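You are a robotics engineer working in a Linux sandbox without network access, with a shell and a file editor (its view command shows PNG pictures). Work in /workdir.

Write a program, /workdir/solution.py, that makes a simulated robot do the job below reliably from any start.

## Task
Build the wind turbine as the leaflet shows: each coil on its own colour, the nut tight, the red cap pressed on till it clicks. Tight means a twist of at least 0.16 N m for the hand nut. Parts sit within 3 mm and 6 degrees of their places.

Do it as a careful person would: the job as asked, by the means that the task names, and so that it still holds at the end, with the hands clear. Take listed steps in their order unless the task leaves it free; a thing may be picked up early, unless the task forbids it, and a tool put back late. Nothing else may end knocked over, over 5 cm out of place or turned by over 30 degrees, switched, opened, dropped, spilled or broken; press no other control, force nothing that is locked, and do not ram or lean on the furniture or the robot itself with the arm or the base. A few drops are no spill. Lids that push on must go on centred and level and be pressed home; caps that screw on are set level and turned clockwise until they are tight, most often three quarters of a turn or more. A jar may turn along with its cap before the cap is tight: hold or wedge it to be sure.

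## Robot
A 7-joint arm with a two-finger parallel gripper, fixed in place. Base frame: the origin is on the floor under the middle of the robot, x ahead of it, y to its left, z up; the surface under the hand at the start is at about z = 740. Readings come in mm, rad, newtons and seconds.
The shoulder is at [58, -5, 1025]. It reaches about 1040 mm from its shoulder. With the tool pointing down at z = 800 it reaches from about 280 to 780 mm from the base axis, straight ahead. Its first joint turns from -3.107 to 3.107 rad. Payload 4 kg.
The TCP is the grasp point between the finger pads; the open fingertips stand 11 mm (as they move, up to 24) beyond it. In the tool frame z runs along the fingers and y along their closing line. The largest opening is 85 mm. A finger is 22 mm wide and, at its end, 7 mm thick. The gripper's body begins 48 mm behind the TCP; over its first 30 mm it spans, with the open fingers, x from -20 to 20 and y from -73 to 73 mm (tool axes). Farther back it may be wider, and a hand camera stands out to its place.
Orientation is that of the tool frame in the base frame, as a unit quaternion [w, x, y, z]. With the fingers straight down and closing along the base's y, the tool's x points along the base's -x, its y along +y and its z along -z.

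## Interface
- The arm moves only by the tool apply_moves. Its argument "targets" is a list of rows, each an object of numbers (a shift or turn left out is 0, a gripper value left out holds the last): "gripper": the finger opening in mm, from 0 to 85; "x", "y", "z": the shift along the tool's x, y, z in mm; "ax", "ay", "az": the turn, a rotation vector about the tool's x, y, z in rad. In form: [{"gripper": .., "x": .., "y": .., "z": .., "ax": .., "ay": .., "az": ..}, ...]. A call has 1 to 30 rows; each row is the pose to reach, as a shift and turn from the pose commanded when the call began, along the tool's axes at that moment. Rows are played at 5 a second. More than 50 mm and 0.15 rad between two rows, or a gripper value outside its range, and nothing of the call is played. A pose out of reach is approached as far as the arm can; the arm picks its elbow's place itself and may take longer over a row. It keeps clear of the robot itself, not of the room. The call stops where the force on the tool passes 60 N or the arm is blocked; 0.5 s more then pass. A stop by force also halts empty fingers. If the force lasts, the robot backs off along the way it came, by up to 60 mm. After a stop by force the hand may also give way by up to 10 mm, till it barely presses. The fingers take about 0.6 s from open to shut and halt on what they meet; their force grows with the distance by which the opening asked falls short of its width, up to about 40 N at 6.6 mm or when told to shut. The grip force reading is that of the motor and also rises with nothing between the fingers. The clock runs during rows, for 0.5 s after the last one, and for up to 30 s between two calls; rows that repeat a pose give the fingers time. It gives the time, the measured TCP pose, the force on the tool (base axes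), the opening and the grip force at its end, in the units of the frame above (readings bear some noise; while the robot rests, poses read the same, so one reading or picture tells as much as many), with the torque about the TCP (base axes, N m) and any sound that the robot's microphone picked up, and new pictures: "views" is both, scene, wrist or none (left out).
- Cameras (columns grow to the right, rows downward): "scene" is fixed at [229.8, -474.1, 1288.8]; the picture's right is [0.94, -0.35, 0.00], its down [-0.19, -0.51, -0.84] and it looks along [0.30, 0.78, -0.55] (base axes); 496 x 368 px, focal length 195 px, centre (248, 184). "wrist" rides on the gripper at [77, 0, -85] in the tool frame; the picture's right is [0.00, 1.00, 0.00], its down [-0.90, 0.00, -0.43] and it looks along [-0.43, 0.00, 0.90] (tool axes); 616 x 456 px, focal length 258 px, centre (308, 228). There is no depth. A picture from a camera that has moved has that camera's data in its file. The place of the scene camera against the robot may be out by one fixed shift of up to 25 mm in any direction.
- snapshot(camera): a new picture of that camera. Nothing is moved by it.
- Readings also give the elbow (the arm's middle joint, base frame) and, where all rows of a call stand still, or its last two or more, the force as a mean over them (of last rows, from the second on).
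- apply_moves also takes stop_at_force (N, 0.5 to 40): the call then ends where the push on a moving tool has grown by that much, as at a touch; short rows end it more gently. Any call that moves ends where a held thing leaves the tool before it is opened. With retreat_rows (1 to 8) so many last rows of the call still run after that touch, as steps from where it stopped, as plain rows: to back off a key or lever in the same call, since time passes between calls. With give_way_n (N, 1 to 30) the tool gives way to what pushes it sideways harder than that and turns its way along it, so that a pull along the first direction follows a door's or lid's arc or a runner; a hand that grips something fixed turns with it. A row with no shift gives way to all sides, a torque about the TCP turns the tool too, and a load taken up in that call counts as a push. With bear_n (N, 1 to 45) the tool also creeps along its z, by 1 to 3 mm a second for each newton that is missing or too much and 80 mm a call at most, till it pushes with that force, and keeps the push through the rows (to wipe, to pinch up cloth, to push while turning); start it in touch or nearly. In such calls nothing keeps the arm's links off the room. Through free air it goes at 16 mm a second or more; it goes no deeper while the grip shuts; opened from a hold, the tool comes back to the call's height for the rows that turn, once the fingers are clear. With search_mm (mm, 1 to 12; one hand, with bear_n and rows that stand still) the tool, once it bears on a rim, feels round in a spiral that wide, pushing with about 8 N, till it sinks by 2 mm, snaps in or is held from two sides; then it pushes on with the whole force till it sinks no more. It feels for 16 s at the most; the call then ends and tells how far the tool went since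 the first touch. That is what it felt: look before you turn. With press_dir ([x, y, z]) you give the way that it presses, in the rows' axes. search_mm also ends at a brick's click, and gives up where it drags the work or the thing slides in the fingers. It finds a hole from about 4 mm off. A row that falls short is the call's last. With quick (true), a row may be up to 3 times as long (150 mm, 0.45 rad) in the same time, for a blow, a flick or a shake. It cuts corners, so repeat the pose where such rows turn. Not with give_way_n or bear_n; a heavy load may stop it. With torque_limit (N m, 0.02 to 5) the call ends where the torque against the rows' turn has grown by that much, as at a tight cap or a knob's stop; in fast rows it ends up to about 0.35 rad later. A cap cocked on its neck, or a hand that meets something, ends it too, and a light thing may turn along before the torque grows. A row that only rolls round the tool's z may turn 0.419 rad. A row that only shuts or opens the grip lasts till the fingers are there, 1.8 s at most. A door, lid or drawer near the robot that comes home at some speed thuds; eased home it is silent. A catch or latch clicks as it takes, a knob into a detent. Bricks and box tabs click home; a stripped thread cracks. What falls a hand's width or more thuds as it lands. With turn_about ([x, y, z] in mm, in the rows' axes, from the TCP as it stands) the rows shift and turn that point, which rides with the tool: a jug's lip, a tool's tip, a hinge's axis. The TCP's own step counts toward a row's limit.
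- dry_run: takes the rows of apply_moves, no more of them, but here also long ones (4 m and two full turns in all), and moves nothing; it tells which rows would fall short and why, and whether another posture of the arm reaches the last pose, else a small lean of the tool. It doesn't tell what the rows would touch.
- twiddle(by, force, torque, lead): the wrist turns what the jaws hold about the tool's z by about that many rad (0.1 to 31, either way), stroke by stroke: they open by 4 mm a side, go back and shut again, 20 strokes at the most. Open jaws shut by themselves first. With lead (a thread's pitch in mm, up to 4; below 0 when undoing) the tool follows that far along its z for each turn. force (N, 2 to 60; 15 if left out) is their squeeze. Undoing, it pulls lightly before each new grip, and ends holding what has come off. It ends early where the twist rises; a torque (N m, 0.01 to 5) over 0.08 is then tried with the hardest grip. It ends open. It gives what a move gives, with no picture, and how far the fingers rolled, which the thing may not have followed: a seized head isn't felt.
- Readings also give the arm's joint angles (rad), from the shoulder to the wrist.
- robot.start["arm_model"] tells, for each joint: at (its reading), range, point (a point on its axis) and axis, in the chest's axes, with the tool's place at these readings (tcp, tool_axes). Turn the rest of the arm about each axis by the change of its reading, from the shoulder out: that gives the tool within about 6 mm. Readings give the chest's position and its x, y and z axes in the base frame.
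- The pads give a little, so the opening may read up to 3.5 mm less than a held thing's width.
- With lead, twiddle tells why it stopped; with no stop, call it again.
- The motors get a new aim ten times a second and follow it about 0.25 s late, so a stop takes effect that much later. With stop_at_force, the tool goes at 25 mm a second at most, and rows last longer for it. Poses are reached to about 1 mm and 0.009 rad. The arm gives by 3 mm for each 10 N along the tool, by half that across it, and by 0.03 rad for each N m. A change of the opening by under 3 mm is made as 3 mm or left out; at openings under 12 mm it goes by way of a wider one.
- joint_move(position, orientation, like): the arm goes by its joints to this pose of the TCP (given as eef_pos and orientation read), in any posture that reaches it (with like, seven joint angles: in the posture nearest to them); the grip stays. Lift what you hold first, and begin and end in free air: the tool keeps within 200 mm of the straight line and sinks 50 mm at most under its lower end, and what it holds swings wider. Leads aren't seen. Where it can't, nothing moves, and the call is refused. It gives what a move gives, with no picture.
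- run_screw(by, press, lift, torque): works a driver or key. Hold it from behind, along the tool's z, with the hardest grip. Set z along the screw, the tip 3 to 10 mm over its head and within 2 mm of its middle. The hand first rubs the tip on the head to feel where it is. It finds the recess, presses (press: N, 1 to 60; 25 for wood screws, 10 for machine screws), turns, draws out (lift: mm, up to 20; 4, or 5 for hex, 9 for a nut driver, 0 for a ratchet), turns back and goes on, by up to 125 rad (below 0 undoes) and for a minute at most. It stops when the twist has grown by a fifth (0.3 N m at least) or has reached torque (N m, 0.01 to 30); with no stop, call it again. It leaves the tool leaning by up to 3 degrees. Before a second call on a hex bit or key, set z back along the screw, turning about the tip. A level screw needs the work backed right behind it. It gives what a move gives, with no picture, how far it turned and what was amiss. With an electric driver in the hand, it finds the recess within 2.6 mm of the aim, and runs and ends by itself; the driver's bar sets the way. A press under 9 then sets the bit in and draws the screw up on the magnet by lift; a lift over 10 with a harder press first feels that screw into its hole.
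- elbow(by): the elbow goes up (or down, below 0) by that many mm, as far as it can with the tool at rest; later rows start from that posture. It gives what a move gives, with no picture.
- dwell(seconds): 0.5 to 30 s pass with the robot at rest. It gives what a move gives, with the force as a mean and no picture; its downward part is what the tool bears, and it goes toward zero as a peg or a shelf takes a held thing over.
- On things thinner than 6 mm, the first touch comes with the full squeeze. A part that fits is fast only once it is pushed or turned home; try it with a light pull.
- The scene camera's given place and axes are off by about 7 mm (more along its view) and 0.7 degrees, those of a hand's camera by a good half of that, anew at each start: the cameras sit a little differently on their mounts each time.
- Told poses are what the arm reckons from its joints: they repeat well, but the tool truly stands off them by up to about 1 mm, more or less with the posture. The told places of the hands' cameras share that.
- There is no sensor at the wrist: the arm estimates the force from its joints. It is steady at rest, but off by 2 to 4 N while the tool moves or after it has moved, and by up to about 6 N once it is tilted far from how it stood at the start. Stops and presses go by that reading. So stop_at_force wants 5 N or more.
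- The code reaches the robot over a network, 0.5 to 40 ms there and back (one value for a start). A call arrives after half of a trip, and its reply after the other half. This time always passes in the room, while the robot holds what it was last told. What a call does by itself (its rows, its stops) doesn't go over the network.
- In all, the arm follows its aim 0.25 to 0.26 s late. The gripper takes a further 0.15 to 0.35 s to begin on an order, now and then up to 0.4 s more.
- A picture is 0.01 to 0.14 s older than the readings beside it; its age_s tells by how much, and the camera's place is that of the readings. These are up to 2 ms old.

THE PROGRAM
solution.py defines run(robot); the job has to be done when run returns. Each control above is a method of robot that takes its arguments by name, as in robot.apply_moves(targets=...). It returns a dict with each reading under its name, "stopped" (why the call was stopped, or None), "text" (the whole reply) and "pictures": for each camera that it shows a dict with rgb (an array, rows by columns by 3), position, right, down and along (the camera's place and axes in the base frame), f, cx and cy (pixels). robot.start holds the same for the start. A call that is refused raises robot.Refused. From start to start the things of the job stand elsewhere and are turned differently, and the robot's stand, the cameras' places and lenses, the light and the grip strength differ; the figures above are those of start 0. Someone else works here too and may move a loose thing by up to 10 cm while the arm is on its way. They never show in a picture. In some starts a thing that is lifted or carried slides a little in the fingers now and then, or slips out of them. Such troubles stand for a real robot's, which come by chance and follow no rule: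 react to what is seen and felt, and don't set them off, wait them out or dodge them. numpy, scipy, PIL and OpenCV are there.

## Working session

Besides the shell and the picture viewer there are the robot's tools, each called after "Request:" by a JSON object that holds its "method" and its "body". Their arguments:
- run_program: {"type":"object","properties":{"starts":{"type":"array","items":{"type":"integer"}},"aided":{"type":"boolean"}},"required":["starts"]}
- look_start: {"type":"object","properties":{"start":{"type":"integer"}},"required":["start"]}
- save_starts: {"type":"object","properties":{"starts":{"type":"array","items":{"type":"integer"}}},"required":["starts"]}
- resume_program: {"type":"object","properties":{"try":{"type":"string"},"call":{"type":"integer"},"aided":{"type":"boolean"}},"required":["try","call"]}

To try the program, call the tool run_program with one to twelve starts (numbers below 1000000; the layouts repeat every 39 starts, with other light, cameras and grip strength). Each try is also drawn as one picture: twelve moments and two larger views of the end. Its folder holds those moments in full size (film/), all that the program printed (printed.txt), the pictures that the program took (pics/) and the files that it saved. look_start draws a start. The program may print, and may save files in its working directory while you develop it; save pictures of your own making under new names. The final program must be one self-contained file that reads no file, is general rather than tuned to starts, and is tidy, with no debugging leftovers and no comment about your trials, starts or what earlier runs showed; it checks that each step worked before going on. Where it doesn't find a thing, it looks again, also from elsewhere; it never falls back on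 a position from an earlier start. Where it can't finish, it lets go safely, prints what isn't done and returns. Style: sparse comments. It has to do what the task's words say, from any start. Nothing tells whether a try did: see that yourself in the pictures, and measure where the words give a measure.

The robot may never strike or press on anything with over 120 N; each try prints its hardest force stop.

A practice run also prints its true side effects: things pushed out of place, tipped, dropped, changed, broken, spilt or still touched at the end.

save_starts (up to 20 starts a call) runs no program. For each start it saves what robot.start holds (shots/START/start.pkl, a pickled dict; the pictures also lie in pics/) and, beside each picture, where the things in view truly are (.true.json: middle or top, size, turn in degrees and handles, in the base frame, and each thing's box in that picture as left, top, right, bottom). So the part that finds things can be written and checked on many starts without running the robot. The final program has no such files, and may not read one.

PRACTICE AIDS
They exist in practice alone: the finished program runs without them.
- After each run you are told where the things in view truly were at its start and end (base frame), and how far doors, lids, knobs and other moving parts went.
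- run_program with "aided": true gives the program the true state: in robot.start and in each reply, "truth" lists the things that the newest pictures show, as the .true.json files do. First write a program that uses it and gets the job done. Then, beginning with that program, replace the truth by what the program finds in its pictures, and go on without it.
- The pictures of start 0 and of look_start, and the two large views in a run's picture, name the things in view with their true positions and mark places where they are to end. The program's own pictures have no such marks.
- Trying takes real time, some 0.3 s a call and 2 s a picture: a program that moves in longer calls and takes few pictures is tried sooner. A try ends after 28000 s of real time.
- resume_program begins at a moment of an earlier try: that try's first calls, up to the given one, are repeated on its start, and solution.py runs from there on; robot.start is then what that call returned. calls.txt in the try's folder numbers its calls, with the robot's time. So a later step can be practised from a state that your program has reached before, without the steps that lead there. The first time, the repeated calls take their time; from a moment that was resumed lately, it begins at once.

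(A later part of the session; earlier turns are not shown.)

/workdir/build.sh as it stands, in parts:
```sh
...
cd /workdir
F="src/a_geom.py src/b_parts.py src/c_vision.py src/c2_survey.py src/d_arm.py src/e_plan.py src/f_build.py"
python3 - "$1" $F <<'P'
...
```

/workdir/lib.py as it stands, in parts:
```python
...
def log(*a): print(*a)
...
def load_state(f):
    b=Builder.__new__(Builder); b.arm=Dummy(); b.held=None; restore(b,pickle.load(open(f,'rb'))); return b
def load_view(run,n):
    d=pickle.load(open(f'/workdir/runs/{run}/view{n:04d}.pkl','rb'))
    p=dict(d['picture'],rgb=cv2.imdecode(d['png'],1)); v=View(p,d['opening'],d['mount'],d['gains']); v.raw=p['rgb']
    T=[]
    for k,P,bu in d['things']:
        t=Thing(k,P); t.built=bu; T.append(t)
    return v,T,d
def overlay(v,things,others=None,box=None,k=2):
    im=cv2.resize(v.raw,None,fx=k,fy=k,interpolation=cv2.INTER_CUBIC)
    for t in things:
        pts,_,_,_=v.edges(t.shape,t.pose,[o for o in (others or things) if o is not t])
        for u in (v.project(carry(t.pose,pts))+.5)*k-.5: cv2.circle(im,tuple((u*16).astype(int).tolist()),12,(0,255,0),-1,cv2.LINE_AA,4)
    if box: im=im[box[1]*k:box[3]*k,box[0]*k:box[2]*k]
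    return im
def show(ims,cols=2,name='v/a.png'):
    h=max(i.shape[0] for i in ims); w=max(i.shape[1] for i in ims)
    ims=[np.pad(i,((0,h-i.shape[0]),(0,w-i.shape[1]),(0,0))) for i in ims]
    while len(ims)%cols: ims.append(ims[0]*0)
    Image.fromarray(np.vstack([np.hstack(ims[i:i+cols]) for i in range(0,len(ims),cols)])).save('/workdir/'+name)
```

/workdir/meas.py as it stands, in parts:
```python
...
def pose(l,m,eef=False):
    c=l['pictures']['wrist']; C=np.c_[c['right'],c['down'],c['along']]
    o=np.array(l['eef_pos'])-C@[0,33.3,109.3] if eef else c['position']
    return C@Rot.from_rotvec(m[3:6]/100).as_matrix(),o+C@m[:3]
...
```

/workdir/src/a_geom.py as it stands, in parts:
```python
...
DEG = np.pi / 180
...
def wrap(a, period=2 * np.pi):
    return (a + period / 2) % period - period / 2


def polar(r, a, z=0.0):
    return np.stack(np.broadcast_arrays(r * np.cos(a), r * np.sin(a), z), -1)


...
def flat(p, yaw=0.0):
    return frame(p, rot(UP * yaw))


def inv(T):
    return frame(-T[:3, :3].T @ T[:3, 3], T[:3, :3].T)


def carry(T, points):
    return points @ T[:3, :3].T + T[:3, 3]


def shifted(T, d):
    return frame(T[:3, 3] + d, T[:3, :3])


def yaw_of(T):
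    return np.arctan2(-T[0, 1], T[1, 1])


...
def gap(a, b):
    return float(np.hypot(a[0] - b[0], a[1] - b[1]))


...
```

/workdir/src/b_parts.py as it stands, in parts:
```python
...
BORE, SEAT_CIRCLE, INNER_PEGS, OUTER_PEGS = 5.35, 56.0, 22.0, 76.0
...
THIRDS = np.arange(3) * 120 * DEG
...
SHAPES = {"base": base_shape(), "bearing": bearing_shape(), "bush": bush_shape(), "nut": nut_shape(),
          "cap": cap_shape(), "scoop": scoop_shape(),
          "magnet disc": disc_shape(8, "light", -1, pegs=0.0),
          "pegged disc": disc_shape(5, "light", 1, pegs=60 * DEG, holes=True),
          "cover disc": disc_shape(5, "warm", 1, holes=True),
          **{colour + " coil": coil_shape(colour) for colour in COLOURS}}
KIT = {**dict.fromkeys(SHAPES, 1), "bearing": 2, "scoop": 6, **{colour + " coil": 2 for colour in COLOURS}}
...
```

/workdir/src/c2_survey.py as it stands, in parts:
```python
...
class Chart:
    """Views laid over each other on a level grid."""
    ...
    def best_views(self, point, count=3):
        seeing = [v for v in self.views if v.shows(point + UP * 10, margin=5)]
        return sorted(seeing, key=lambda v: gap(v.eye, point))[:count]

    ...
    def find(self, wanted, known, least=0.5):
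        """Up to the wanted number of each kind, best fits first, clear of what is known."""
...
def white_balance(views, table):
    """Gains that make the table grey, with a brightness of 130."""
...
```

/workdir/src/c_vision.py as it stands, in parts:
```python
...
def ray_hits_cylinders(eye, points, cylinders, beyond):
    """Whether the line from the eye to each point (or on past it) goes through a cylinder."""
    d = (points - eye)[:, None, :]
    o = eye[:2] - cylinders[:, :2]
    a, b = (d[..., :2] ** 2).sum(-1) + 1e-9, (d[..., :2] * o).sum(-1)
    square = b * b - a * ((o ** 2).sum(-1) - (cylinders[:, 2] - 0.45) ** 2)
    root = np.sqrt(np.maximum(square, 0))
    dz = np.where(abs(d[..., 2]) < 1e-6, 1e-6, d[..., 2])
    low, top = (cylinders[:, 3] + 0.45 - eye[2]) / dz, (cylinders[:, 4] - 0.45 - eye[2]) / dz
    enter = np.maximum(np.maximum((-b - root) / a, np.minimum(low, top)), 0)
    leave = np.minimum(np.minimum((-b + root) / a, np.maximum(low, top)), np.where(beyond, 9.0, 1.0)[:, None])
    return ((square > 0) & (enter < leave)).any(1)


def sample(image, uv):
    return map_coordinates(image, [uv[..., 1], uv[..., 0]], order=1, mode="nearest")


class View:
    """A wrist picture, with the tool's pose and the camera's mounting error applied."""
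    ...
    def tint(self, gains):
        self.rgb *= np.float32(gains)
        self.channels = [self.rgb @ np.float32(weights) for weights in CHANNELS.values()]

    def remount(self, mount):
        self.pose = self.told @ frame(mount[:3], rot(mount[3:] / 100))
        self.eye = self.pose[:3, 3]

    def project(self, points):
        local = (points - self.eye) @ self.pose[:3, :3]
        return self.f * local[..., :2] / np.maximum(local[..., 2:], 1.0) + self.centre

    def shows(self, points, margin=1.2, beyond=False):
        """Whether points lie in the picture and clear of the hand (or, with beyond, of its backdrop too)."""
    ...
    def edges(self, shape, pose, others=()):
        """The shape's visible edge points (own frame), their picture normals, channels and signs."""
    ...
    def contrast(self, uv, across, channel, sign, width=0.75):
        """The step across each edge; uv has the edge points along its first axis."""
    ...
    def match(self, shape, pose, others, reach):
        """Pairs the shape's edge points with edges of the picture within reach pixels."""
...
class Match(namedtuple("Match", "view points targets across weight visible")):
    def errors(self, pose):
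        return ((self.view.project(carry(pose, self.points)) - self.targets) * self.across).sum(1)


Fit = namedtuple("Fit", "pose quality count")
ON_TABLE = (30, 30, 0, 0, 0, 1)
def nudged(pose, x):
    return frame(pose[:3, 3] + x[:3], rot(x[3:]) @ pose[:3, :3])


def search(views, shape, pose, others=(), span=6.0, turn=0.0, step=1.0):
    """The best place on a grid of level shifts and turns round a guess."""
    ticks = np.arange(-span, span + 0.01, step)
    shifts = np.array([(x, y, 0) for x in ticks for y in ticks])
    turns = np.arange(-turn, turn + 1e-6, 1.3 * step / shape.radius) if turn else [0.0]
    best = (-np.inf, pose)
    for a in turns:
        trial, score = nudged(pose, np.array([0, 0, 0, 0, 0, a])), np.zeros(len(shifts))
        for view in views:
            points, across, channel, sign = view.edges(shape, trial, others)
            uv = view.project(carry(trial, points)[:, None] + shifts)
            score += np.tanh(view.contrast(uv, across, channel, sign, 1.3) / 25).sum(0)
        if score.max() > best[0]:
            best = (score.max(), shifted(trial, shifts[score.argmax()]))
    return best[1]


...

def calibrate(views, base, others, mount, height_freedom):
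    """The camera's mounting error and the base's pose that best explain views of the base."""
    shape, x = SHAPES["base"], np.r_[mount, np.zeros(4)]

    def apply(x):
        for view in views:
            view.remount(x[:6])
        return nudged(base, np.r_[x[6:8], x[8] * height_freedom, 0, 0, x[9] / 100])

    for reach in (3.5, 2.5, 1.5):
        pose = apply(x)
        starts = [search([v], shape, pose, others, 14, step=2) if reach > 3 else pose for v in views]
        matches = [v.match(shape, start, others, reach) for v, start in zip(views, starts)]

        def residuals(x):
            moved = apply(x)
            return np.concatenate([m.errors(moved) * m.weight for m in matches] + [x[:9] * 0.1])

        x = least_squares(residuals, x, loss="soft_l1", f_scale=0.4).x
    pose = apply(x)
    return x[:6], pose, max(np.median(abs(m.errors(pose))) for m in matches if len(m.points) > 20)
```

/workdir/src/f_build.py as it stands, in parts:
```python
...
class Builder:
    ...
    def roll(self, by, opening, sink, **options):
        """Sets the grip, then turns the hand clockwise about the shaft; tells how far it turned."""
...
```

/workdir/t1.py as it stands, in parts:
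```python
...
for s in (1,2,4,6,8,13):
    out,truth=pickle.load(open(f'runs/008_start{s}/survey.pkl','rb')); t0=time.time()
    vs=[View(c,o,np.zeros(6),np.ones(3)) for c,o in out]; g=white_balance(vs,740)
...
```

```bash
cd /workdir; for s in 0 5 7 9 10 11; do echo == $s; grep -E 'calibrated' runs/016_start$s/log.txt | tail -1; grep -E 'hold|taken' runs/016_start$s/log.txt | awk '{$1="";$2="";$3="";print}' | paste - - | cut -c1-150; grep rss runs/016_start$s/log.txt; grep -o 'heard: [a-z ,]*' runs/016_start$s/replies.txt; done
```

```text
== 0
[36 92s 151r] calibrated [ 2.75  3.02 -4.24 -1.24 -0.18 -0.06] [640.25 149.84 740.14] 0.027635874306481862 0.3216504645256959 11
   taken [-0.02, 0.13, 0.12, -0.0, -0.0, -0.0] 0.85 45	   hold [0.08, -0.01, 0.07, 0.09, 0.04, -0.03] 0.69 45 35.5
   taken [0.77, 0.2, 0.09, 0.0, -0.0, 0.0] 0.73 46	   hold [0.1, 0.01, 0.26, 0.02, 0.38, -0.01] 0.78 46 35.8
   taken [0.19, 0.19, -0.01, -0.0, 0.0, -0.0] 0.97 33	   hold [0.02, 0.05, -0.14, -0.08, -0.31, 0.0] 0.94 33 35.2
   taken [0.21, 0.18, -0.03, 0.0, 0.0, -0.0] 0.83 35	   hold [-0.01, 0.16, -0.38, -0.06, -0.41, 0.0] 1.0 35 35.8
   taken [-0.25, 0.24, -0.03, -0.0, 0.0, -0.0] 0.74 33	   hold [-0.07, -0.04, 0.0, -0.04, 0.02, -0.0] 0.74 33 35.2
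   taken [-0.2, 0.24, -0.03, 0.0, 0.0, -0.0] 0.79 35	   hold [0.0, -0.03, -0.06, 0.05, -0.05, -0.0] 0.62 34 35.5
   taken [1.11, 0.26, 0.05, 0.0, -0.0, 0.0] 0.96 56	   hold [0.04, 0.02, 0.1, -0.03, -0.02, 0.02] 0.93 56 29.1
   taken [0.05, 0.29, 0.67, -0.07, -0.0, -0.09] 0.95 185	   hold [-0.13, -0.04, 0.23, -0.01, -0.41, 0.1] 0.85 186 25.9
   taken [0.56, -0.14, 0.1, -0.0, -0.01, -1.62] 0.77 56	   hold [0.17, -0.35, 0.13, 0.21, -0.18, 0.12] 0.86 56 6.1
   taken [0.68, -0.14, 0.11, -0.0, -0.0, -0.37] 0.71 58	   hold [0.11, -0.12, -0.02, 0.18, -0.0, 0.17] 0.79 59 6.1
   taken [0.17, 0.14, -0.02, 0.0, 0.0, 1.81] 0.9 65	   hold [0.1, -0.04, 0.02, -0.0, 0.16, 0.09] 0.91 65 6.4
[211 520s 1011r] rss MB 333 cpu 130
== 5
[36 101s 178r] calibrated [-2.68 -2.06 -2.58 -0.18 -0.18 -0.22] [665.2  171.61 740.14] 5.252239992010599 0.22642649633878587 11
   taken [0.57, -0.08, 0.17, 0.0, 0.0, -0.0] 0.9 43	   hold [0.12, 0.02, 0.14, -0.06, 0.01, 0.0] 0.74 45 36.0
   taken [0.34, -0.17, 0.08, -0.0, 0.0, -0.0] 0.82 46	   hold [0.13, 0.01, 0.06, -0.08, -0.27, 0.06] 0.82 46 36.0
   taken [-0.12, -0.11, 0.01, 0.0, 0.0, -0.0] 0.82 40	   hold [0.0, -0.08, 0.06, 0.04, -0.12, -0.0] 0.75 40 35.7
   taken [0.35, -0.15, -0.0, 0.0, -0.0, 0.0] 0.76 45	   hold [0.13, 0.13, -0.06, 0.07, -0.69, -0.03] 0.84 45 35.7
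   taken [-1.0, -0.13, -0.16, 0.0, 0.0, 0.0] 0.54 38	   hold [-0.26, -0.02, -0.27, 0.14, 0.14, -0.0] 0.62 38 35.7
   taken [-0.82, -0.06, -0.12, 0.0, 0.0, -0.0] 0.75 39	
[125 308s 603r] rss MB 334 cpu 85
== 7
[36 98s 170r] calibrated [-3.04 -0.61  3.77  0.1   0.8  -0.1 ] [590.45  99.85 739.5 ] 0.09399019222927546 0.2968086660097102 11
   taken [0.09, 0.06, 0.08, 0.0, -0.0, 0.0] 0.7 46	   hold [0.07, -0.03, 0.31, 0.14, 0.33, -0.05] 0.74 46 36.0
   taken [0.26, -0.05, 0.05, -0.0, -0.0, -0.0] 0.89 46	   hold [0.29, -0.06, 0.31, -0.09, 0.07, 0.03] 0.8 46 36.0
   taken [0.54, -0.28, 0.18, 0.0, -0.0, 0.0] 0.84 44	   hold [-0.05, 0.04, 0.09, -0.02, 0.0, 0.0] 0.86 44 35.2
   taken [0.48, -0.15, -0.06, -0.0, -0.0, -0.0] 0.85 44	   hold [0.09, -0.06, -0.16, 0.02, -0.8, -0.01] 0.8 44 35.2
   taken [0.01, -0.17, 0.11, 0.0, -0.0, -0.0] 0.74 46	   hold [-0.04, 0.26, 0.12, 0.09, 0.16, -0.03] 0.69 46 36.0
   taken [0.83, -0.17, 0.21, -0.0, -0.0, -0.0] 0.69 44	   hold [-0.07, 0.08, 0.28, 0.06, 0.62, -0.02] 0.71 45 35.2
   taken [0.12, -0.05, 0.21, 0.0, -0.0, 0.0] 1.0 56	   hold [0.05, -0.02, 0.11, -0.17, -0.03, 0.12] 0.89 56 29.9
[150 342s 669r] rss MB 334 cpu 85
== 9
[35 97s 163r] calibrated [ 2.35 -0.49  1.23 -0.15  0.52 -0.5 ] [640.74   0.11 739.87] -0.01566511997240168 0.3569163167337791 11
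   taken [0.29, 0.26, 0.14, -0.0, 0.0, -0.0] 0.93 42	   hold [0.05, -0.02, 0.23, -0.26, 0.07, 0.0] 0.85 43 36.0
   taken [0.67, 0.1, 0.13, -0.0, 0.0, 0.0] 0.69 46	   hold [-0.14, 0.11, 0.22, -0.04, 0.73, 0.01] 0.77 46 36.0
   taken [0.85, 0.23, 0.15, 0.0, -0.0, -0.0] 0.93 41	   hold [0.01, -0.02, 0.08, -0.03, -0.1, 0.0] 0.88 41 34.7
   taken [1.04, 0.06, 0.03, 0.0, 0.0, -0.0] 0.77 45	   hold [0.12, 0.24, 0.03, 0.19, -0.46, -0.06] 0.79 44 35.3
   taken [0.01, 0.14, 0.19, 0.0, -0.0, 0.0] 0.74 45	   hold [0.07, 0.3, 0.21, 0.13, 0.35, -0.04] 0.77 45 35.3
   taken [-0.16, 0.23, 0.03, -0.0, 0.0, -0.0] 0.73 46	   hold [-0.1, -0.02, 0.11, -0.2, 0.44, 0.06] 0.69 45 35.6
   taken [0.29, 0.26, 0.11, 0.0, -0.0, -0.0] 1.0 56	   hold [-0.06, -0.03, 0.2, 0.14, 0.25, -0.1] 0.98 56 29.5
   taken [-1.06, 0.23, 2.69, 0.38, -0.0, 0.54] 0.73 178	   hold [0.04, 0.06, 0.33, 0.12, 0.09, 0.2] 0.84 178 25.9
   taken [0.14, -0.08, 0.0, 0.0, -0.0, 0.42] 0.73 55	   hold [0.92, -0.26, 0.58, -0.45, -0.57, -0.99] 0.86 56 5.9
   hold [0.81, -0.1, 0.5, -0.7, -0.37, -0.73] 0.77 55 5.9	
[176 412s 816r] rss MB 334 cpu 98
== 10
[36 107s 183r] calibrated [-2.29  2.69  0.45  0.33  0.13  0.29] [539.17 150.21 740.02] -0.05995920986957157 0.21993200099539445 11
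   taken [-0.74, -0.17, 0.07, -0.0, -0.0, 0.0] 0.76 45	   hold [0.03, -0.03, 0.01, -0.17, -0.07, 0.06] 0.69 44 35.3
   taken [-0.84, -0.26, 0.05, -0.0, 0.0, 0.0] 0.77 46	   hold [0.06, 0.02, 0.11, 0.05, 0.22, -0.01] 0.78 46 35.7
   taken [-0.41, -0.12, -0.1, 0.0, -0.0, -0.0] 0.78 37	   hold [-0.1, -0.13, 0.01, -0.08, -0.12, 0.0] 0.89 37 36.0
   taken [0.02, -0.11, -0.1, -0.0, 0.0, 0.0] 0.73 43	   hold [0.18, -0.08, -0.15, -0.04, -0.82, 0.01] 0.77 44 34.6
   taken [-0.76, -0.13, -0.14, 0.0, 0.0, 0.0] 0.79 34	   hold [-0.16, -0.07, -0.01, 0.03, 0.16, -0.0] 0.55 33 34.6
   taken [-0.03, -0.23, 0.16, -0.0, -0.0, 0.0] 0.7 46	   hold [0.0, 0.08, 0.16, -0.08, 0.27, 0.03] 0.78 46 36.0
   taken [-0.28, -0.25, -0.07, -0.0, -0.0, -0.0] 0.91 56	   hold [0.09, 0.08, -0.02, -0.18, -0.14, 0.12] 0.88 56 30.1
   taken [0.34, -0.09, -0.53, -0.09, 0.0, -0.13] 0.93 180	   hold [0.12, -0.02, -0.18, -0.25, 0.23, 0.07] 0.82 180 25.9
   taken [0.05, -0.51, 0.07, 0.0, 0.0, -0.25] 0.9 56	   hold [0.27, -0.12, -0.04, 0.0, 0.13, 0.05] 0.8 56 5.9
   taken [0.09, -0.58, 0.06, 0.0, 0.0, -1.03] 0.53 56	   hold [0.37, 0.02, 0.1, -0.09, 0.19, -0.01] 0.89 56 5.9
   taken [0.19, -0.53, 0.05, 0.0, 0.0, 0.01] 0.5 56	   hold [0.3, -0.18, 0.04, 0.07, 0.24, 0.2] 0.86 56 5.9
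[210 491s 1015r] rss MB 333 cpu 102
== 11
[36 101s 161r] calibrated [ 0.75 -2.27 -3.78  0.02  0.15 -0.24] [539.9   98.86 740.5 ] -0.04914404454258206 0.27218108465353363 11
   taken [-0.27, -0.03, 0.09, -0.0, 0.0, 0.0] 0.77 43	   hold [0.08, -0.08, 0.12, 0.08, 0.08, -0.03] 0.76 44 34.9
   taken [-0.08, -0.13, 0.1, -0.0, -0.0, -0.0] 0.81 45	   hold [0.1, -0.02, 0.04, -0.07, 0.02, 0.02] 0.77 45 35.5
   taken [0.21, 0.03, 0.04, -0.0, -0.0, -0.0] 0.93 40	   hold [-0.01, 0.01, 0.08, -0.11, -0.02, -0.0] 0.91 40 35.2
   taken [0.49, -0.1, -0.01, 0.0, 0.0, 0.0] 0.74 45	   hold [0.19, 0.09, -0.03, 0.09, -0.65, -0.03] 0.76 45 35.5
   taken [-0.23, -0.11, 0.11, 0.0, 0.0, 0.0] 0.71 45	   hold [-0.04, 0.03, 0.11, -0.25, 0.36, 0.08] 0.84 45 35.5
   taken [-0.53, -0.18, 0.06, 0.0, -0.0, -0.0] 0.74 46	   hold [-0.17, 0.02, 0.07, -0.06, 0.32, 0.02] 0.71 46 35.8
   taken [-0.3, -0.11, -0.11, -0.0, -0.0, -0.0] 0.95 56	   hold [0.04, -0.01, -0.03, 0.05, -0.21, -0.03] 0.95 56 29.4
   taken [-0.05, -0.1, 2.05, 0.51, -0.0, 0.72] 0.87 181	   hold [-0.01, 0.03, 0.08, 0.06, 0.11, 0.3] 0.93 181 25.9
   taken [0.22, -0.44, 0.04, 0.0, 0.0, -0.1] 0.7 54	   hold [0.1, -0.06, 0.01, -0.01, -0.04, 0.1] 0.78 54 6.1
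   taken [-0.06, -0.31, -0.04, -0.0, -0.0, -0.82] 0.73 52	   hold [0.15, -0.05, -0.09, -0.03, 0.16, 0.06] 0.84 51 6.1
   taken [0.01, -0.42, 0.04, 0.0, 0.0, -0.62] 0.7 52	   hold [0.11, -0.11, -0.01, -0.05, -0.04, 0.19] 0.9 52 6.1
[211 472s 885r] rss MB 336 cpu 95
```

```bash
cd /workdir; grep -E '^(14[3-9]) ' runs/016_start7/replies.txt | sed 's/| joint angles.*chest axes: \[\[[^|]*//' | cut -c1-420; grep ' grip ' runs/016_start7/log.txt runs/016_start9/log.txt | cut -c1-100; grep -E '^(12[1-3]) ' runs/016_start5/replies.txt | sed 's/| joint angles.*chest axes: \[\[[^|]*//' | cut -c1-420
cat > t0.py <<'E'
from lib import *
ims=[]
for run,n in (('016_start7',146),('016_start7',148),('016_start9',170),('016_start9',173)):
    v,T,d=load_view(run,n); ims.append(overlay(v,T,k=1))
show(ims)
E
python3 t0.py
```

```text
143 apply_moves {'targets': 6} clock: 333.3 | eef_pos: [613.2, 323.4, 860.2] | orientation: [0.283, 0.311, 0.901, -0.101] | ft_force: [1.4, 0.8, 3.4] | wrist_torque: [-0.06, 0.41, 0.13] | grip_width: 41.1 | grip_force: 0.1 
144 apply_moves {'targets': 1, 'views': 'wrist'} clock: 334.0 | eef_pos: [613.0, 323.0, 860.6] | orientation: [0.283, 0.312, 0.902, -0.099] | ft_force: [1.5, 1.3, 2.2] | mean force: [1.46, 1.63, 2.44] | wrist_torque: [-0.2, 0.38, 0.11] | grip_width: 41.1 | grip_force: 0.0 
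145 apply_moves {'targets': 4} clock: 335.6 | eef_pos: [613.5, 322.5, 808.5] | orientation: [0.284, 0.312, 0.901, -0.1] | ft_force: [1.6, -0.6, 2.1] | wrist_torque: [0.25, 0.13, 0.39] | grip_width: 41.1 | grip_force: 0.2 
146 apply_moves {'targets': 1, 'views': 'wrist'} clock: 336.4 | eef_pos: [613.6, 322.4, 808.9] | orientation: [0.283, 0.312, 0.902, -0.099] | ft_force: [1.6, -0.6, 2.1] | mean force: [1.6, -0.58, 2.15] | wrist_torque: [0.24, 0.14, 0.38] | grip_width: 41.1 | grip_force: 0.1 
147 apply_moves {'targets': 8, 'stop_at_force': 8} clock: 339.4 | eef_pos: [613.9, 324.2, 780.5] | orientation: [0.284, 0.312, 0.902, -0.097] | ft_force: [0.3, 2.4, 5.9] | wrist_torque: [0.04, 0.18, 0.24] | grip_width: 41.1 | grip_force: 0.8 | stopped in row 8: the force on the tool changed by as much as was asked; the commanded pose now lies on the row's line, as far along as the tool got
148 apply_moves {'targets': 1, 'views': 'wrist'} clock: 340.1 | eef_pos: [613.6, 323.1, 780.8] | orientation: [0.284, 0.312, 0.901, -0.098] | ft_force: [1.7, 1.3, 4.9] | mean force: [1.13, 1.84, 5.33] | wrist_torque: [0.2, 0.19, 0.26] | grip_width: 41.7 | grip_force: 0.9 
149 apply_moves {'targets': 3} clock: 341.3 | eef_pos: [614.0, 322.2, 840.3] | orientation: [0.284, 0.312, 0.902, -0.097] | ft_force: [1.6, 0.3, 2.6] | wrist_torque: [-0.06, 0.23, 0.15] | grip_width: 41.1 | grip_force: 0.1 
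runs/016_start7/log.txt:[42 133s 272r]    grip 36.0 20.9 [-1.3  2.   1. ]
runs/016_start7/log.txt:[57 162s 326r]    grip 36.0 21.0 [-0.2  1.   2.5]
runs/016_start7/log.txt:[72 191s 383r]    grip 35.2 20.1 [-1.8  1.8  3.4]
runs/016_start7/log.txt:[87 218s 437r]    grip 35.2 20.3 [1.2 1.8 2.3]
runs/016_start7/log.txt:[102 251s 503r]    grip 36.0 20.9 [-1.5  2.4  2.2]
runs/016_start7/log.txt:[117 279s 550r]    grip 35.2 20.2 [1.7 1.2 0.7]
runs/016_start7/log.txt:[132 308s 601r]    grip 29.9 20.4 [-0.4  0.   4.5]
runs/016_start9/log.txt:[41 136s 246r]    grip 36.0 19.6 [ 2.  -0.4 -1.1]
runs/016_start9/log.txt:[57 165s 302r]    grip 36.0 19.7 [1.9 0.1 3.6]
runs/016_start9/log.txt:[72 195s 362r]    grip 34.7 19.6 [ 0.2 -0.3  0.3]
runs/016_start9/log.txt:[87 224s 424r]    grip 35.6 19.2 [ 1.2 -0.8 -0.1]
runs/016_start9/log.txt:[102 253s 482r]    grip 35.3 19.9 [0.2 1.  1.7]
runs/016_start9/log.txt:[117 277s 528r]    grip 35.6 19.7 [ 0.1  0.7 -0.3]
runs/016_start9/log.txt:[132 319s 610r]    grip 29.5 19.7 [1.7 0.3 0.8]
runs/016_start9/log.txt:[148 352s 676r]    grip 25.9 19.4 [1.5 1.4 3.2]
runs/016_start9/log.txt:[165 398s 770r]    grip 5.9 19.2 [ 2.1 -0.1 -0.4]
121 apply_moves {'targets': 1, 'views': 'wrist'} clock: 304.3 | eef_pos: [521.2, 320.9, 764.2] | orientation: [0.001, 1.0, -0.001, -0.001] | ft_force: [0.5, -0.4, 0.1] | mean force: [0.52, -0.42, 0.13] | wrist_torque: [0.15, 0.27, 0.05] | grip_width: 36.0 | grip_force: 39.8 
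122 apply_moves {'targets': 5} clock: 305.8 | eef_pos: [520.6, 320.8, 846.0] | orientation: [0.0, 1.0, -0.001, 0.0] | ft_force: [0.4, -0.4, 0.1] | wrist_torque: [0.1, 0.17, -0.03] | grip_width: 28.1 | grip_force: 0.8 | stopped in row 5: the held thing left the tool; the commanded pose is now the measured one
123 apply_moves {'targets': 1, 'views': 'wrist'} clock: 306.5 | eef_pos: [520.5, 320.8, 845.9] | orientation: [0.0, 1.0, -0.001, 0.0] | ft_force: [0.7, -0.5, -0.4] | mean force: [0.67, -0.55, -0.29] | wrist_torque: [0.09, 0.27, -0.06] | grip_width: 27.5 | grip_force: 0.1 
```

View /workdir/v/a.png

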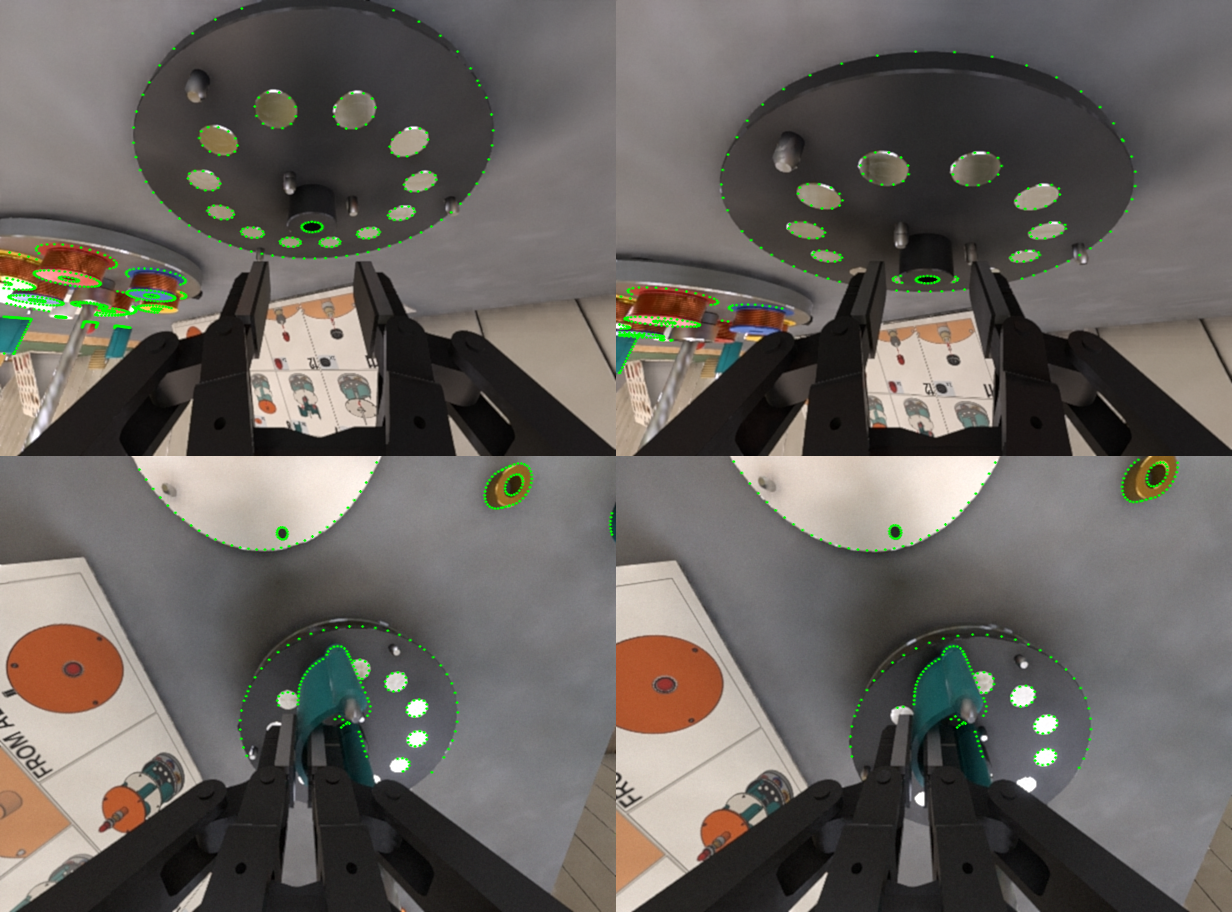

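```bash
cd /workdir; cat > t0.py <<'E'
from lib import *
ims=[]
for run in ('016_start0','016_start7','016_start9','016_start10','016_start11','016_start5'):
    L=open(f'runs/{run}/log.txt').read().splitlines()
    ns=[int(l[1:].split()[0]) for l in L if 'sight magnet' in l]
    b=load_state(f'runs/{run}/first.pkl'); m=[t for t in b.bench.things if t.kind=='magnet disc'][0]
    if not ns: ns=[12]
    v,T,d=load_view(run,ns[0])
    tr=[t for t in d['truth'] if t['name']=='magnet disc'][0]
    print(run,'mine',round(yaw_of(m.pose)/DEG,1),'truth',tr['yaw'],'diff',round(wrap(yaw_of(m.pose)/DEG-tr['yaw'],120),1))
    im=cv2.resize(v.raw,None,fx=2,fy=2,interpolation=cv2.INTER_CUBIC)
    P=flat(m.at,(tr['yaw']+30)*DEG)
    for a in THIRDS:
        for r in (22,76):
            for z in (8,18):
                u=(v.project(carry(P,polar(r,a,z)))+.5)*2-.5; cv2.circle(im,tuple(u.astype(int).tolist()),2,(0,255,0),-1)
    c=(v.project(m.at)*2).astype(int); x0=np.clip(c[0]-320,0,1232-640); y0=np.clip(c[1]-230,0,912-420)
    ims.append(im[y0:y0+420,x0:x0+640])
show(ims)
E
python3 t0.py
```

```text
016_start0 mine -32.1 truth -92.0 diff 59.9
016_start7 mine -38.3 truth -68.0 diff 29.7
016_start9 mine -41.9 truth -72.0 diff 30.1
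016_start10 mine 59.6 truth -60.0 diff -0.4
016_start11 mine 0.5 truth -89.0 diff -30.5Traceback (most recent call last):
  File "/workdir/t0.py", line 8, in <module>
    v,T,d=load_view(run,ns[0])
          ~~~~~~~~~^^^^^^^^^^^
  File "/workdir/lib.py", line 8, in load_view
    d=pickle.load(open(f'/workdir/runs/{run}/view{n:04d}.pkl','rb'))
                  ~~~~^^^^^^^^^^^^^^^^^^^^^^^^^^^^^^^^^^^^^^^^^^^^^
FileNotFoundError: [Errno 2] No such file or directory: '/workdir/runs/016_start5/view0012.pkl'
```

View /workdir/v/a.png

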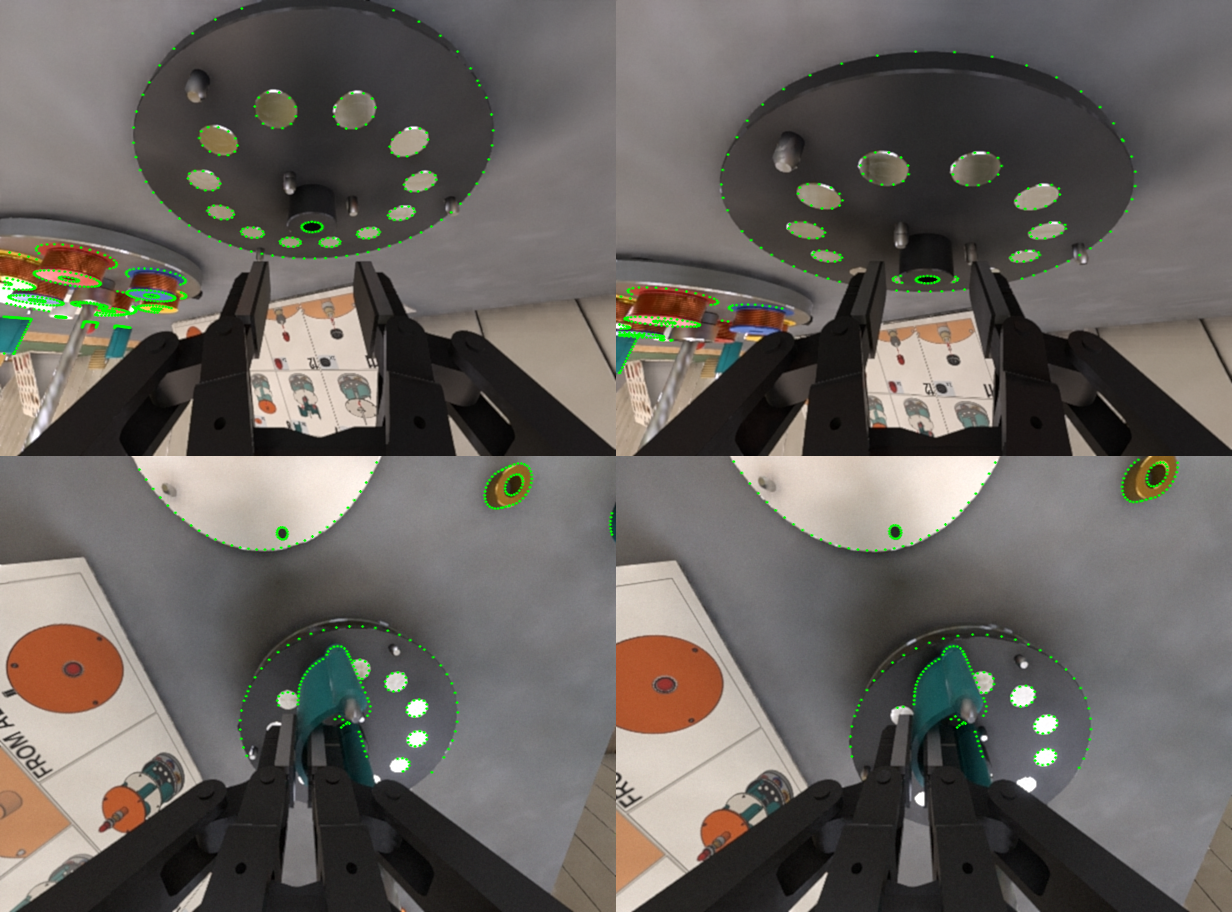

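```bash
cd /workdir; sed -i "s/,'016_start5')/)/" t0.py; python3 t0.py
```

```text
016_start0 mine -32.1 truth -92.0 diff 59.9
016_start7 mine -38.3 truth -68.0 diff 29.7
016_start9 mine -41.9 truth -72.0 diff 30.1
016_start10 mine 59.6 truth -60.0 diff -0.4
016_start11 mine 0.5 truth -89.0 diff -30.5
```

View /workdir/v/a.png

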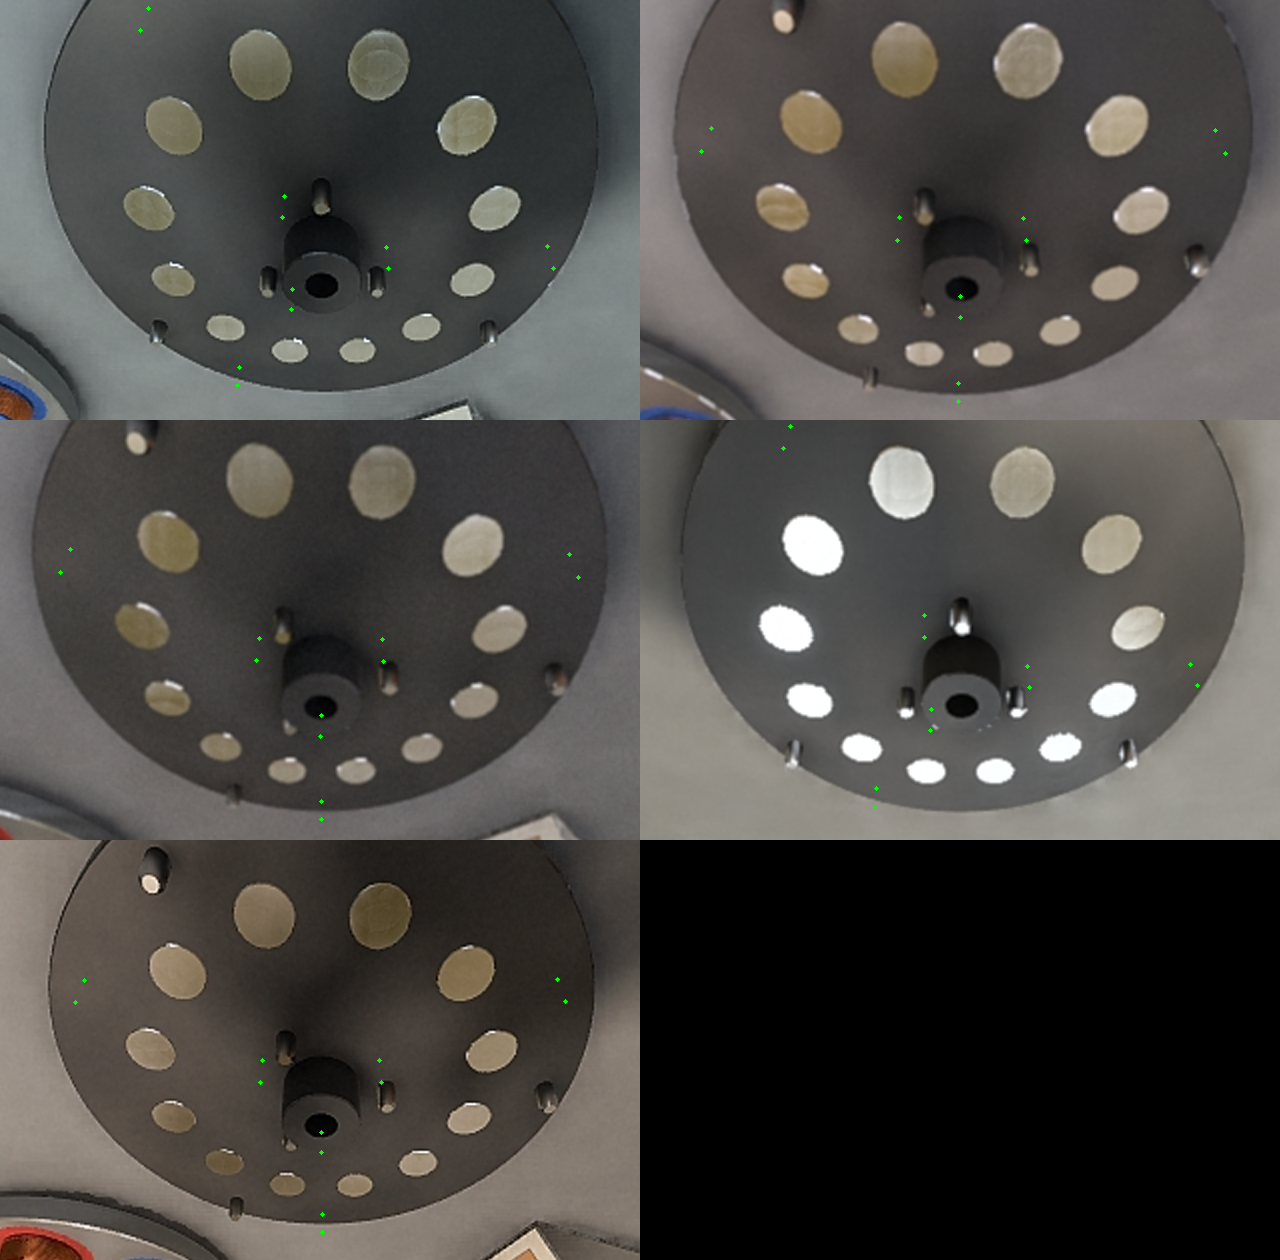

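```bash
cd /workdir
cat > t0.py <<'E'
from lib import *
def scores(views,shape,pose):
    out=[]
    for k in range(4):
        P=pose@flat([0,0,0],k*30*DEG); tot=[];top=[]
        for v in views:
            L=v.channels[0]; g=np.hypot(*np.gradient(L))
            for r in (INNER_PEGS,OUTER_PEGS):
              for a in THIRDS:
                pts=np.array([polar(r,a,z)+polar(1.5,b) for z in (11,14,17) for b in THIRDS])
                w=carry(P,pts); ok=v.shows(w,margin=4)&~ray_hits_cylinders(carry(inv(P),v.eye),pts,np.array([[0,0,15,0,28.]]),np.zeros(len(pts),bool))
                if ok.all(): tot.append(np.log(1+sample(g,v.project(w))).mean())
        out.append(np.mean(tot))
    return np.array(out)
def report(name,vs,pose,ty):
    k=int(round(wrap(ty*DEG-yaw_of(pose),120*DEG)/(30*DEG)))%4
    print(name,len(vs),np.roll(scores(vs,SHAPES['magnet disc'],pose),-k))
for s in (0,5,7,9,10,11):
    run=f'016_start{s}'
    b=load_state(f'runs/{run}/first.pkl'); m=[t for t in b.bench.things if t.kind=='magnet disc'][0]
    ns=sorted(int(f[-8:-4]) for f in glob.glob(f'runs/{run}/view*.pkl'))
    vs=[]
    for n in ns[:8]:
        v,T,d=load_view(run,n); v.tint(b.gains); v.remount(b.mount); vs.append(v)
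        tr=[t for t in d['truth'] if t['name']=='magnet disc']
        if tr: ty=tr[0]['yaw']
    ch=Chart(vs,740); report(run+' survey',ch.best_views(m.at),m.pose,ty)
    L=open(f'runs/{run}/log.txt').read().splitlines()
    for n in [int(l[1:].split()[0]) for l in L if 'sight magnet' in l]:
        v,T,d=load_view(run,n); t=[t for t in T if t.kind=='magnet disc'][0]; report('   close',[v],t.pose,ty)
for s in (1,2,4,6,8,13):
    out,truth=pickle.load(open(f'runs/008_start{s}/survey.pkl','rb'))
    vs=[View(c,o,np.zeros(6),np.ones(3)) for c,o in out]; g=white_balance(vs,740)
    for v in vs: v.tint(g)
    ch=Chart(vs,740); m=ch.find({'magnet disc':1},[])[0]
    ty=[t for t in json.load(open(glob.glob(f'shots/{s}/pics/*scene.true.json')[0])) if t['name']=='magnet disc'][0]['yaw'] if 0 else None
    tt=truth if isinstance(truth,list) else list(truth.values())
    ty=[t for t in tt if t['name']=='magnet disc'][0]['yaw']
    report(f'008 {s}',ch.best_views(m.at),m.pose,ty)
E
python3 t0.py
```

```text
016_start0 survey 3 [3.57 0.81 0.7  0.71]
   close 1 [2.68 0.86 0.8  0.86]
   close 1 [2.54 0.98 0.81 0.85]
016_start5 survey 3 [3.38 0.79 0.73 0.81]
016_start7 survey 3 [3.5  0.79 0.81 0.82]
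   close 1 [2.6  0.88 0.84 1.05]
   close 1 [2.55 0.89 0.82 0.89]
016_start9 survey 3 [3.37 0.92 0.87 0.82]
   close 1 [2.58 0.97 0.96 1.15]
   close 1 [2.41 1.1  0.95 0.99]
016_start10 survey 3 [3.42 0.74 0.71 0.71]
   close 1 [3.19 0.83 0.66 0.9 ]
   close 1 [2.72 0.91 0.56 0.9 ]
016_start11 survey 3 [3.76 0.8  0.78 0.79]
   close 1 [2.43 0.95 0.91 1.08]
   close 1 [2.16 1.08 1.03 1.  ]
008 1 3 [3.62 1.   1.01 1.03]
008 2 3 [3.22 0.91 0.84 0.91]Traceback (most recent call last):
  File "/workdir/t0.py", line 35, in <module>
    ch=Chart(vs,740); m=ch.find({'magnet disc':1},[])[0]
                        ~~~~~~~~~~~~~~~~~~~~~~~~~~~~~^^^
IndexError: list index out of range
```

```bash
cd /workdir
cat > t0.py <<'E'
from lib import *
from collections import Counter
import re
R=[]
for s in (0,5,7,9,10,11):
    run=f'016_start{s}'
    b=load_state(f'runs/{run}/first.pkl')
    print(s,'missing',Counter(KIT)-Counter(t.kind for t in b.bench.things),'min merit',min(float(l.split()[-1]) for l in open(f'runs/{run}/log.txt') if re.match(r'.*r\]    (base|scoop|\w+ disc|\w+ coil|bearing|bush|nut|cap) \[',l)))
    ns=sorted(int(f[-8:-4]) for f in glob.glob(f'runs/{run}/view*.pkl')); last=None
    for n in ns[14:]:
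        v,T,d=load_view(run,n)
        if s==9:
            p=[t['centre'] for t in d['truth'] if t['name']=='wind scoop' and abs(t['centre'][1]+230)<5]
            if p and p!=last: print('   ',n,p,v.tool[:3,3]); last=p
        held=T[d['held'][0]] if d['held'] else None
        for t in T:
            if t.built or t is held or gap(t.at,v.eye)>300: continue
            m=v.match(t.shape,t.pose,[o for o in T if o is not t],3)
            if m.visible<25: continue
            g=shifted(t.pose,polar(50,n)); m2=v.match(t.shape,g,[o for o in T if o is not t],3)
            R.append((m.weight.sum()/m.visible,s,n,t.kind,m.visible,round(gap(t.at,v.eye)),m2.weight.sum()/max(m2.visible,1)))
R.sort(); print(len(R))
for r in R[:22]: print(np.round(r[0],2),r[1:6])
for k in SHAPES:
    a=[r for r in R if r[3]==k]
    if a: print(k,np.percentile([r[0] for r in a],[2,10,50]),np.percentile([r[6] for r in a],[50,80,95]))
E
python3 t0.py
```

```text
0 missing Counter() min merit 0.63
5 missing Counter() min merit 0.85
7 missing Counter() min merit 0.82
9 missing Counter() min merit 0.66
    37 [[544.0, -229.0, 775.0]] [ 454.79 -304.5   847.07]
10 missing Counter() min merit 0.68
11 missing Counter() min merit 0.8
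751
0.0 (9, 37, 'scoop', 122, 2)
0.0 (9, 39, 'scoop', 99, 2)
0.0 (9, 58, 'scoop', 29, 189)
0.0 (9, 53, 'scoop', 96, 188)
0.02 (9, 55, 'scoop', 56, 190)
0.03 (9, 42, 'scoop', 87, 2)
0.4 (9, 39, 'pegged disc', 31, 178)
0.46 (10, 202, 'scoop', 100, 86)
0.54 (7, 43, 'scoop', 55, 49)
0.55 (11, 185, 'scoop', 113, 21)
0.56 (10, 199, 'scoop', 32, 191)
0.57 (10, 199, 'scoop', 118, 86)
0.6 (9, 42, 'scoop', 74, 51)
0.6 (7, 58, 'bush', 30, 77)
0.61 (10, 199, 'scoop', 90, 80)
0.64 (11, 182, 'scoop', 127, 21)
0.64 (10, 197, 'scoop', 121, 86)
0.64 (0, 120, 'bush', 34, 29)
0.67 (7, 55, 'bush', 59, 76)
0.69 (11, 93, 'scoop', 58, 233)
0.69 (10, 202, 'scoop', 43, 90)
0.69 (10, 199, 'scoop', 78, 89)
bearing [0.9  0.96 1.  ] [0.   0.02 0.29]
bush [0.65 0.79 0.92] [0.   0.   0.07]
nut [0.76 0.84 1.  ] [0.   0.   0.01]
cap [0.98 0.99 1.  ] [0.   0.   0.05]
scoop [0.01 0.71 0.94] [0.01 0.06 0.16]
magnet disc [0.92 0.97 0.99] [0.08 0.12 0.24]
pegged disc [0.85 1.   1.  ] [0.02 0.06 0.13]
cover disc [0.98 1.   1.  ] [0.   0.02 0.03]
yellow coil [0.98 1.   1.  ] [0.   0.02 0.05]
blue coil [0.9 1.  1. ] [0.   0.07 0.15]
red coil [0.89 0.96 1.  ] [0.   0.01 0.08]
```

```bash
cd /workdir; cp -r src src_v1; python3 - <<'E'
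s=open('src/c_vision.py').read()
a=s.index('def search(views'); b=s.index('def calibrate(')
s=s[:a]+'''def search(views, shape, pose, others=(), span=6.0, turn=0.0, step=1.0, axes=np.eye(3)):
    """The best pose round a guess, on a grid of shifts along two of the axes and turns about the third."""
    ticks = np.arange(-int(span / step), int(span / step) + 1) * step
    shifts = np.array([(x, y, 0) for x in ticks for y in ticks]) @ axes.T
    notch = 1.3 * step / shape.radius
    best = (-np.inf, pose)
    for a in sorted(np.arange(-int(turn / notch), int(turn / notch) + 1) * notch, key=abs):
        trial, score = nudged(pose, np.r_[0, 0, 0, axes[:, 2] * a]), np.zeros(len(shifts))
        for view in views:
            points, across, channel, sign = view.edges(shape, trial, others)
            uv = view.project(carry(trial, points)[:, None] + shifts)
            score += np.tanh(view.contrast(uv, across, channel, sign, 1.3) / 25).sum(0)
        if score.max() > best[0]:
            best = (score.max(), shifted(trial, shifts[score.argmax()]))
    return best[1]


def refine(views, shape, guess, others=(), freedom=ON_TABLE, reaches=(3.5, 2, 1.5), axes=np.eye(3)):
    """Fits a shape's edges; freedom is how far it may be off along the axes and about them."""
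    freedom = np.array(freedom, float) * [1, 1, 1, 1, 1, shape.period is not None]
    free = np.eye(6)[freedom > 0] * freedom @ np.kron(np.eye(2), axes.T)
    x = np.zeros(len(free))
    for reach in reaches:
        matches = [view.match(shape, nudged(guess, x @ free), others, reach) for view in views]
        if sum(len(m.points) for m in matches) < 8:
            return Fit(guess, 0.0, sum(m.visible for m in matches))
        for _ in range(2):
            pose = nudged(guess, x @ free)
            weights = [m.weight / np.hypot(1, m.errors(pose) / (0.35 * reach)) for m in matches]

            def residuals(x):
                moved = nudged(guess, x @ free)
                return np.concatenate([m.errors(moved) * w for m, w in zip(matches, weights)] + [1.5 * x])

            x = least_squares(residuals, x, max_nfev=6).x
    pose, count = nudged(guess, x @ free), sum(m.visible for m in matches)
    return Fit(pose, sum((m.weight * (abs(m.errors(pose)) < 0.9)).sum() for m in matches) / count, count)


def turn_to_pegs(views, pose):
    """The magnets look alike every 30 degrees; the true turn is the one with pegs on the smooth disc."""
    pegs = np.array([polar(r, a, z) + polar(1.5, b) for r in (INNER_PEGS, OUTER_PEGS)
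                     for a in THIRDS for z in (11, 14, 17) for b in THIRDS])
    hub, slopes = np.array([[0, 0, 15, 0, 28.0]]), [np.hypot(*np.gradient(v.channels[0])) for v in views]

    def roughness(trial):
        points, values = carry(trial, pegs), [0.0]
        for view, slope in zip(views, slopes):
            hidden = ray_hits_cylinders(carry(inv(trial), view.eye), pegs, hub, False)
            values += list(np.log1p(sample(slope, view.project(points[view.shows(points, 4) & ~hidden]))))
        return np.mean(values)

    return max((pose @ flat([0, 0, 0], k * 30 * DEG) for k in range(4)), key=roughness)


'''+s[b:]
s=s.replace('np.where(beyond, 9.0, 1.0)[:, None])','np.where(beyond, 9.0, 1.0)[..., None])')
open('src/c_vision.py','w').write(s)
E
cat base1.py | head -50; grep -l "base" runs/00[3-7]*/solution.py; sed -n 1,200p runs/007_start0/solution.py | grep -n -i -B2 -A22 "drag\|pull\|move base" | head -70
```

```text
import numpy as np, pickle
from scipy.spatial.transform import Rotation as Rot
def rz(a): return Rot.from_rotvec([0,0,a]).as_matrix()
def ry(a): return Rot.from_rotvec([0,a,0]).as_matrix()
def qmat(q): return Rot.from_quat([q[1],q[2],q[3],q[0]]).as_matrix()
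def att(yaw,lean=0): return rz(np.radians(yaw))@ry(np.radians(lean))@np.diag([1.,-1,-1])
CAM=np.array([77.,0,-85])
class Arm:
    def __init__(s,robot):
        s.r=robot; s.log=[]; s.take(robot.start)
    def take(s,l):
        s.last=l; s.log.append(l); s.p=np.array(l['eef_pos'],float); s.R=qmat(l['orientation']); return l
    def go(s,p,R=None,grip=None,step=40,views='none',hold=0,**kw):
        p=np.array(p,float); R=s.R if R is None else R
        d=s.R.T@(p-s.p); rv=Rot.from_matrix(s.R.T@R).as_rotvec()
        n=int(max(1,np.ceil(np.linalg.norm(d)/step),np.ceil(np.linalg.norm(rv)/0.14)))
        rows=[]
        for i in list(range(1,n+1))+[n]*hold:
            t=i/n; r=dict(zip(('x','y','z','ax','ay','az'),map(float,np.r_[d*t,rv*t])))
            if grip is not None: r['gripper']=grip
            rows.append(r)
        s.take(s.r.apply_moves(targets=rows,views=views,**kw))
        print(len(s.log)-1,np.round(p,1),'err',np.round(s.p-p,1),np.round(Rot.from_matrix(s.R@R.T).as_rotvec(),3),s.last['ft_force'],s.last['grip_width'],s.last['stopped'],np.round(s.last['joint angles'],2))
        if 'out of reach' in s.last['text']: print(s.last['text'])
        return s.last
    def cam(s,c,R,**kw): return s.go(np.array(c)-R@CAM,R,views='wrist',hold=1,**kw)
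    def save(s): pickle.dump(s.log,open('log.pkl','wb'))
    def home(s):
        q=Rot.from_matrix(att(0)).as_quat()
        s.take(s.r.joint_move(position=[420,0,1100],orientation=[q[3],*q[:3]],like=[0,0.2,0,1.5,0,1.4,0]))
        print(s.last['text'])
```

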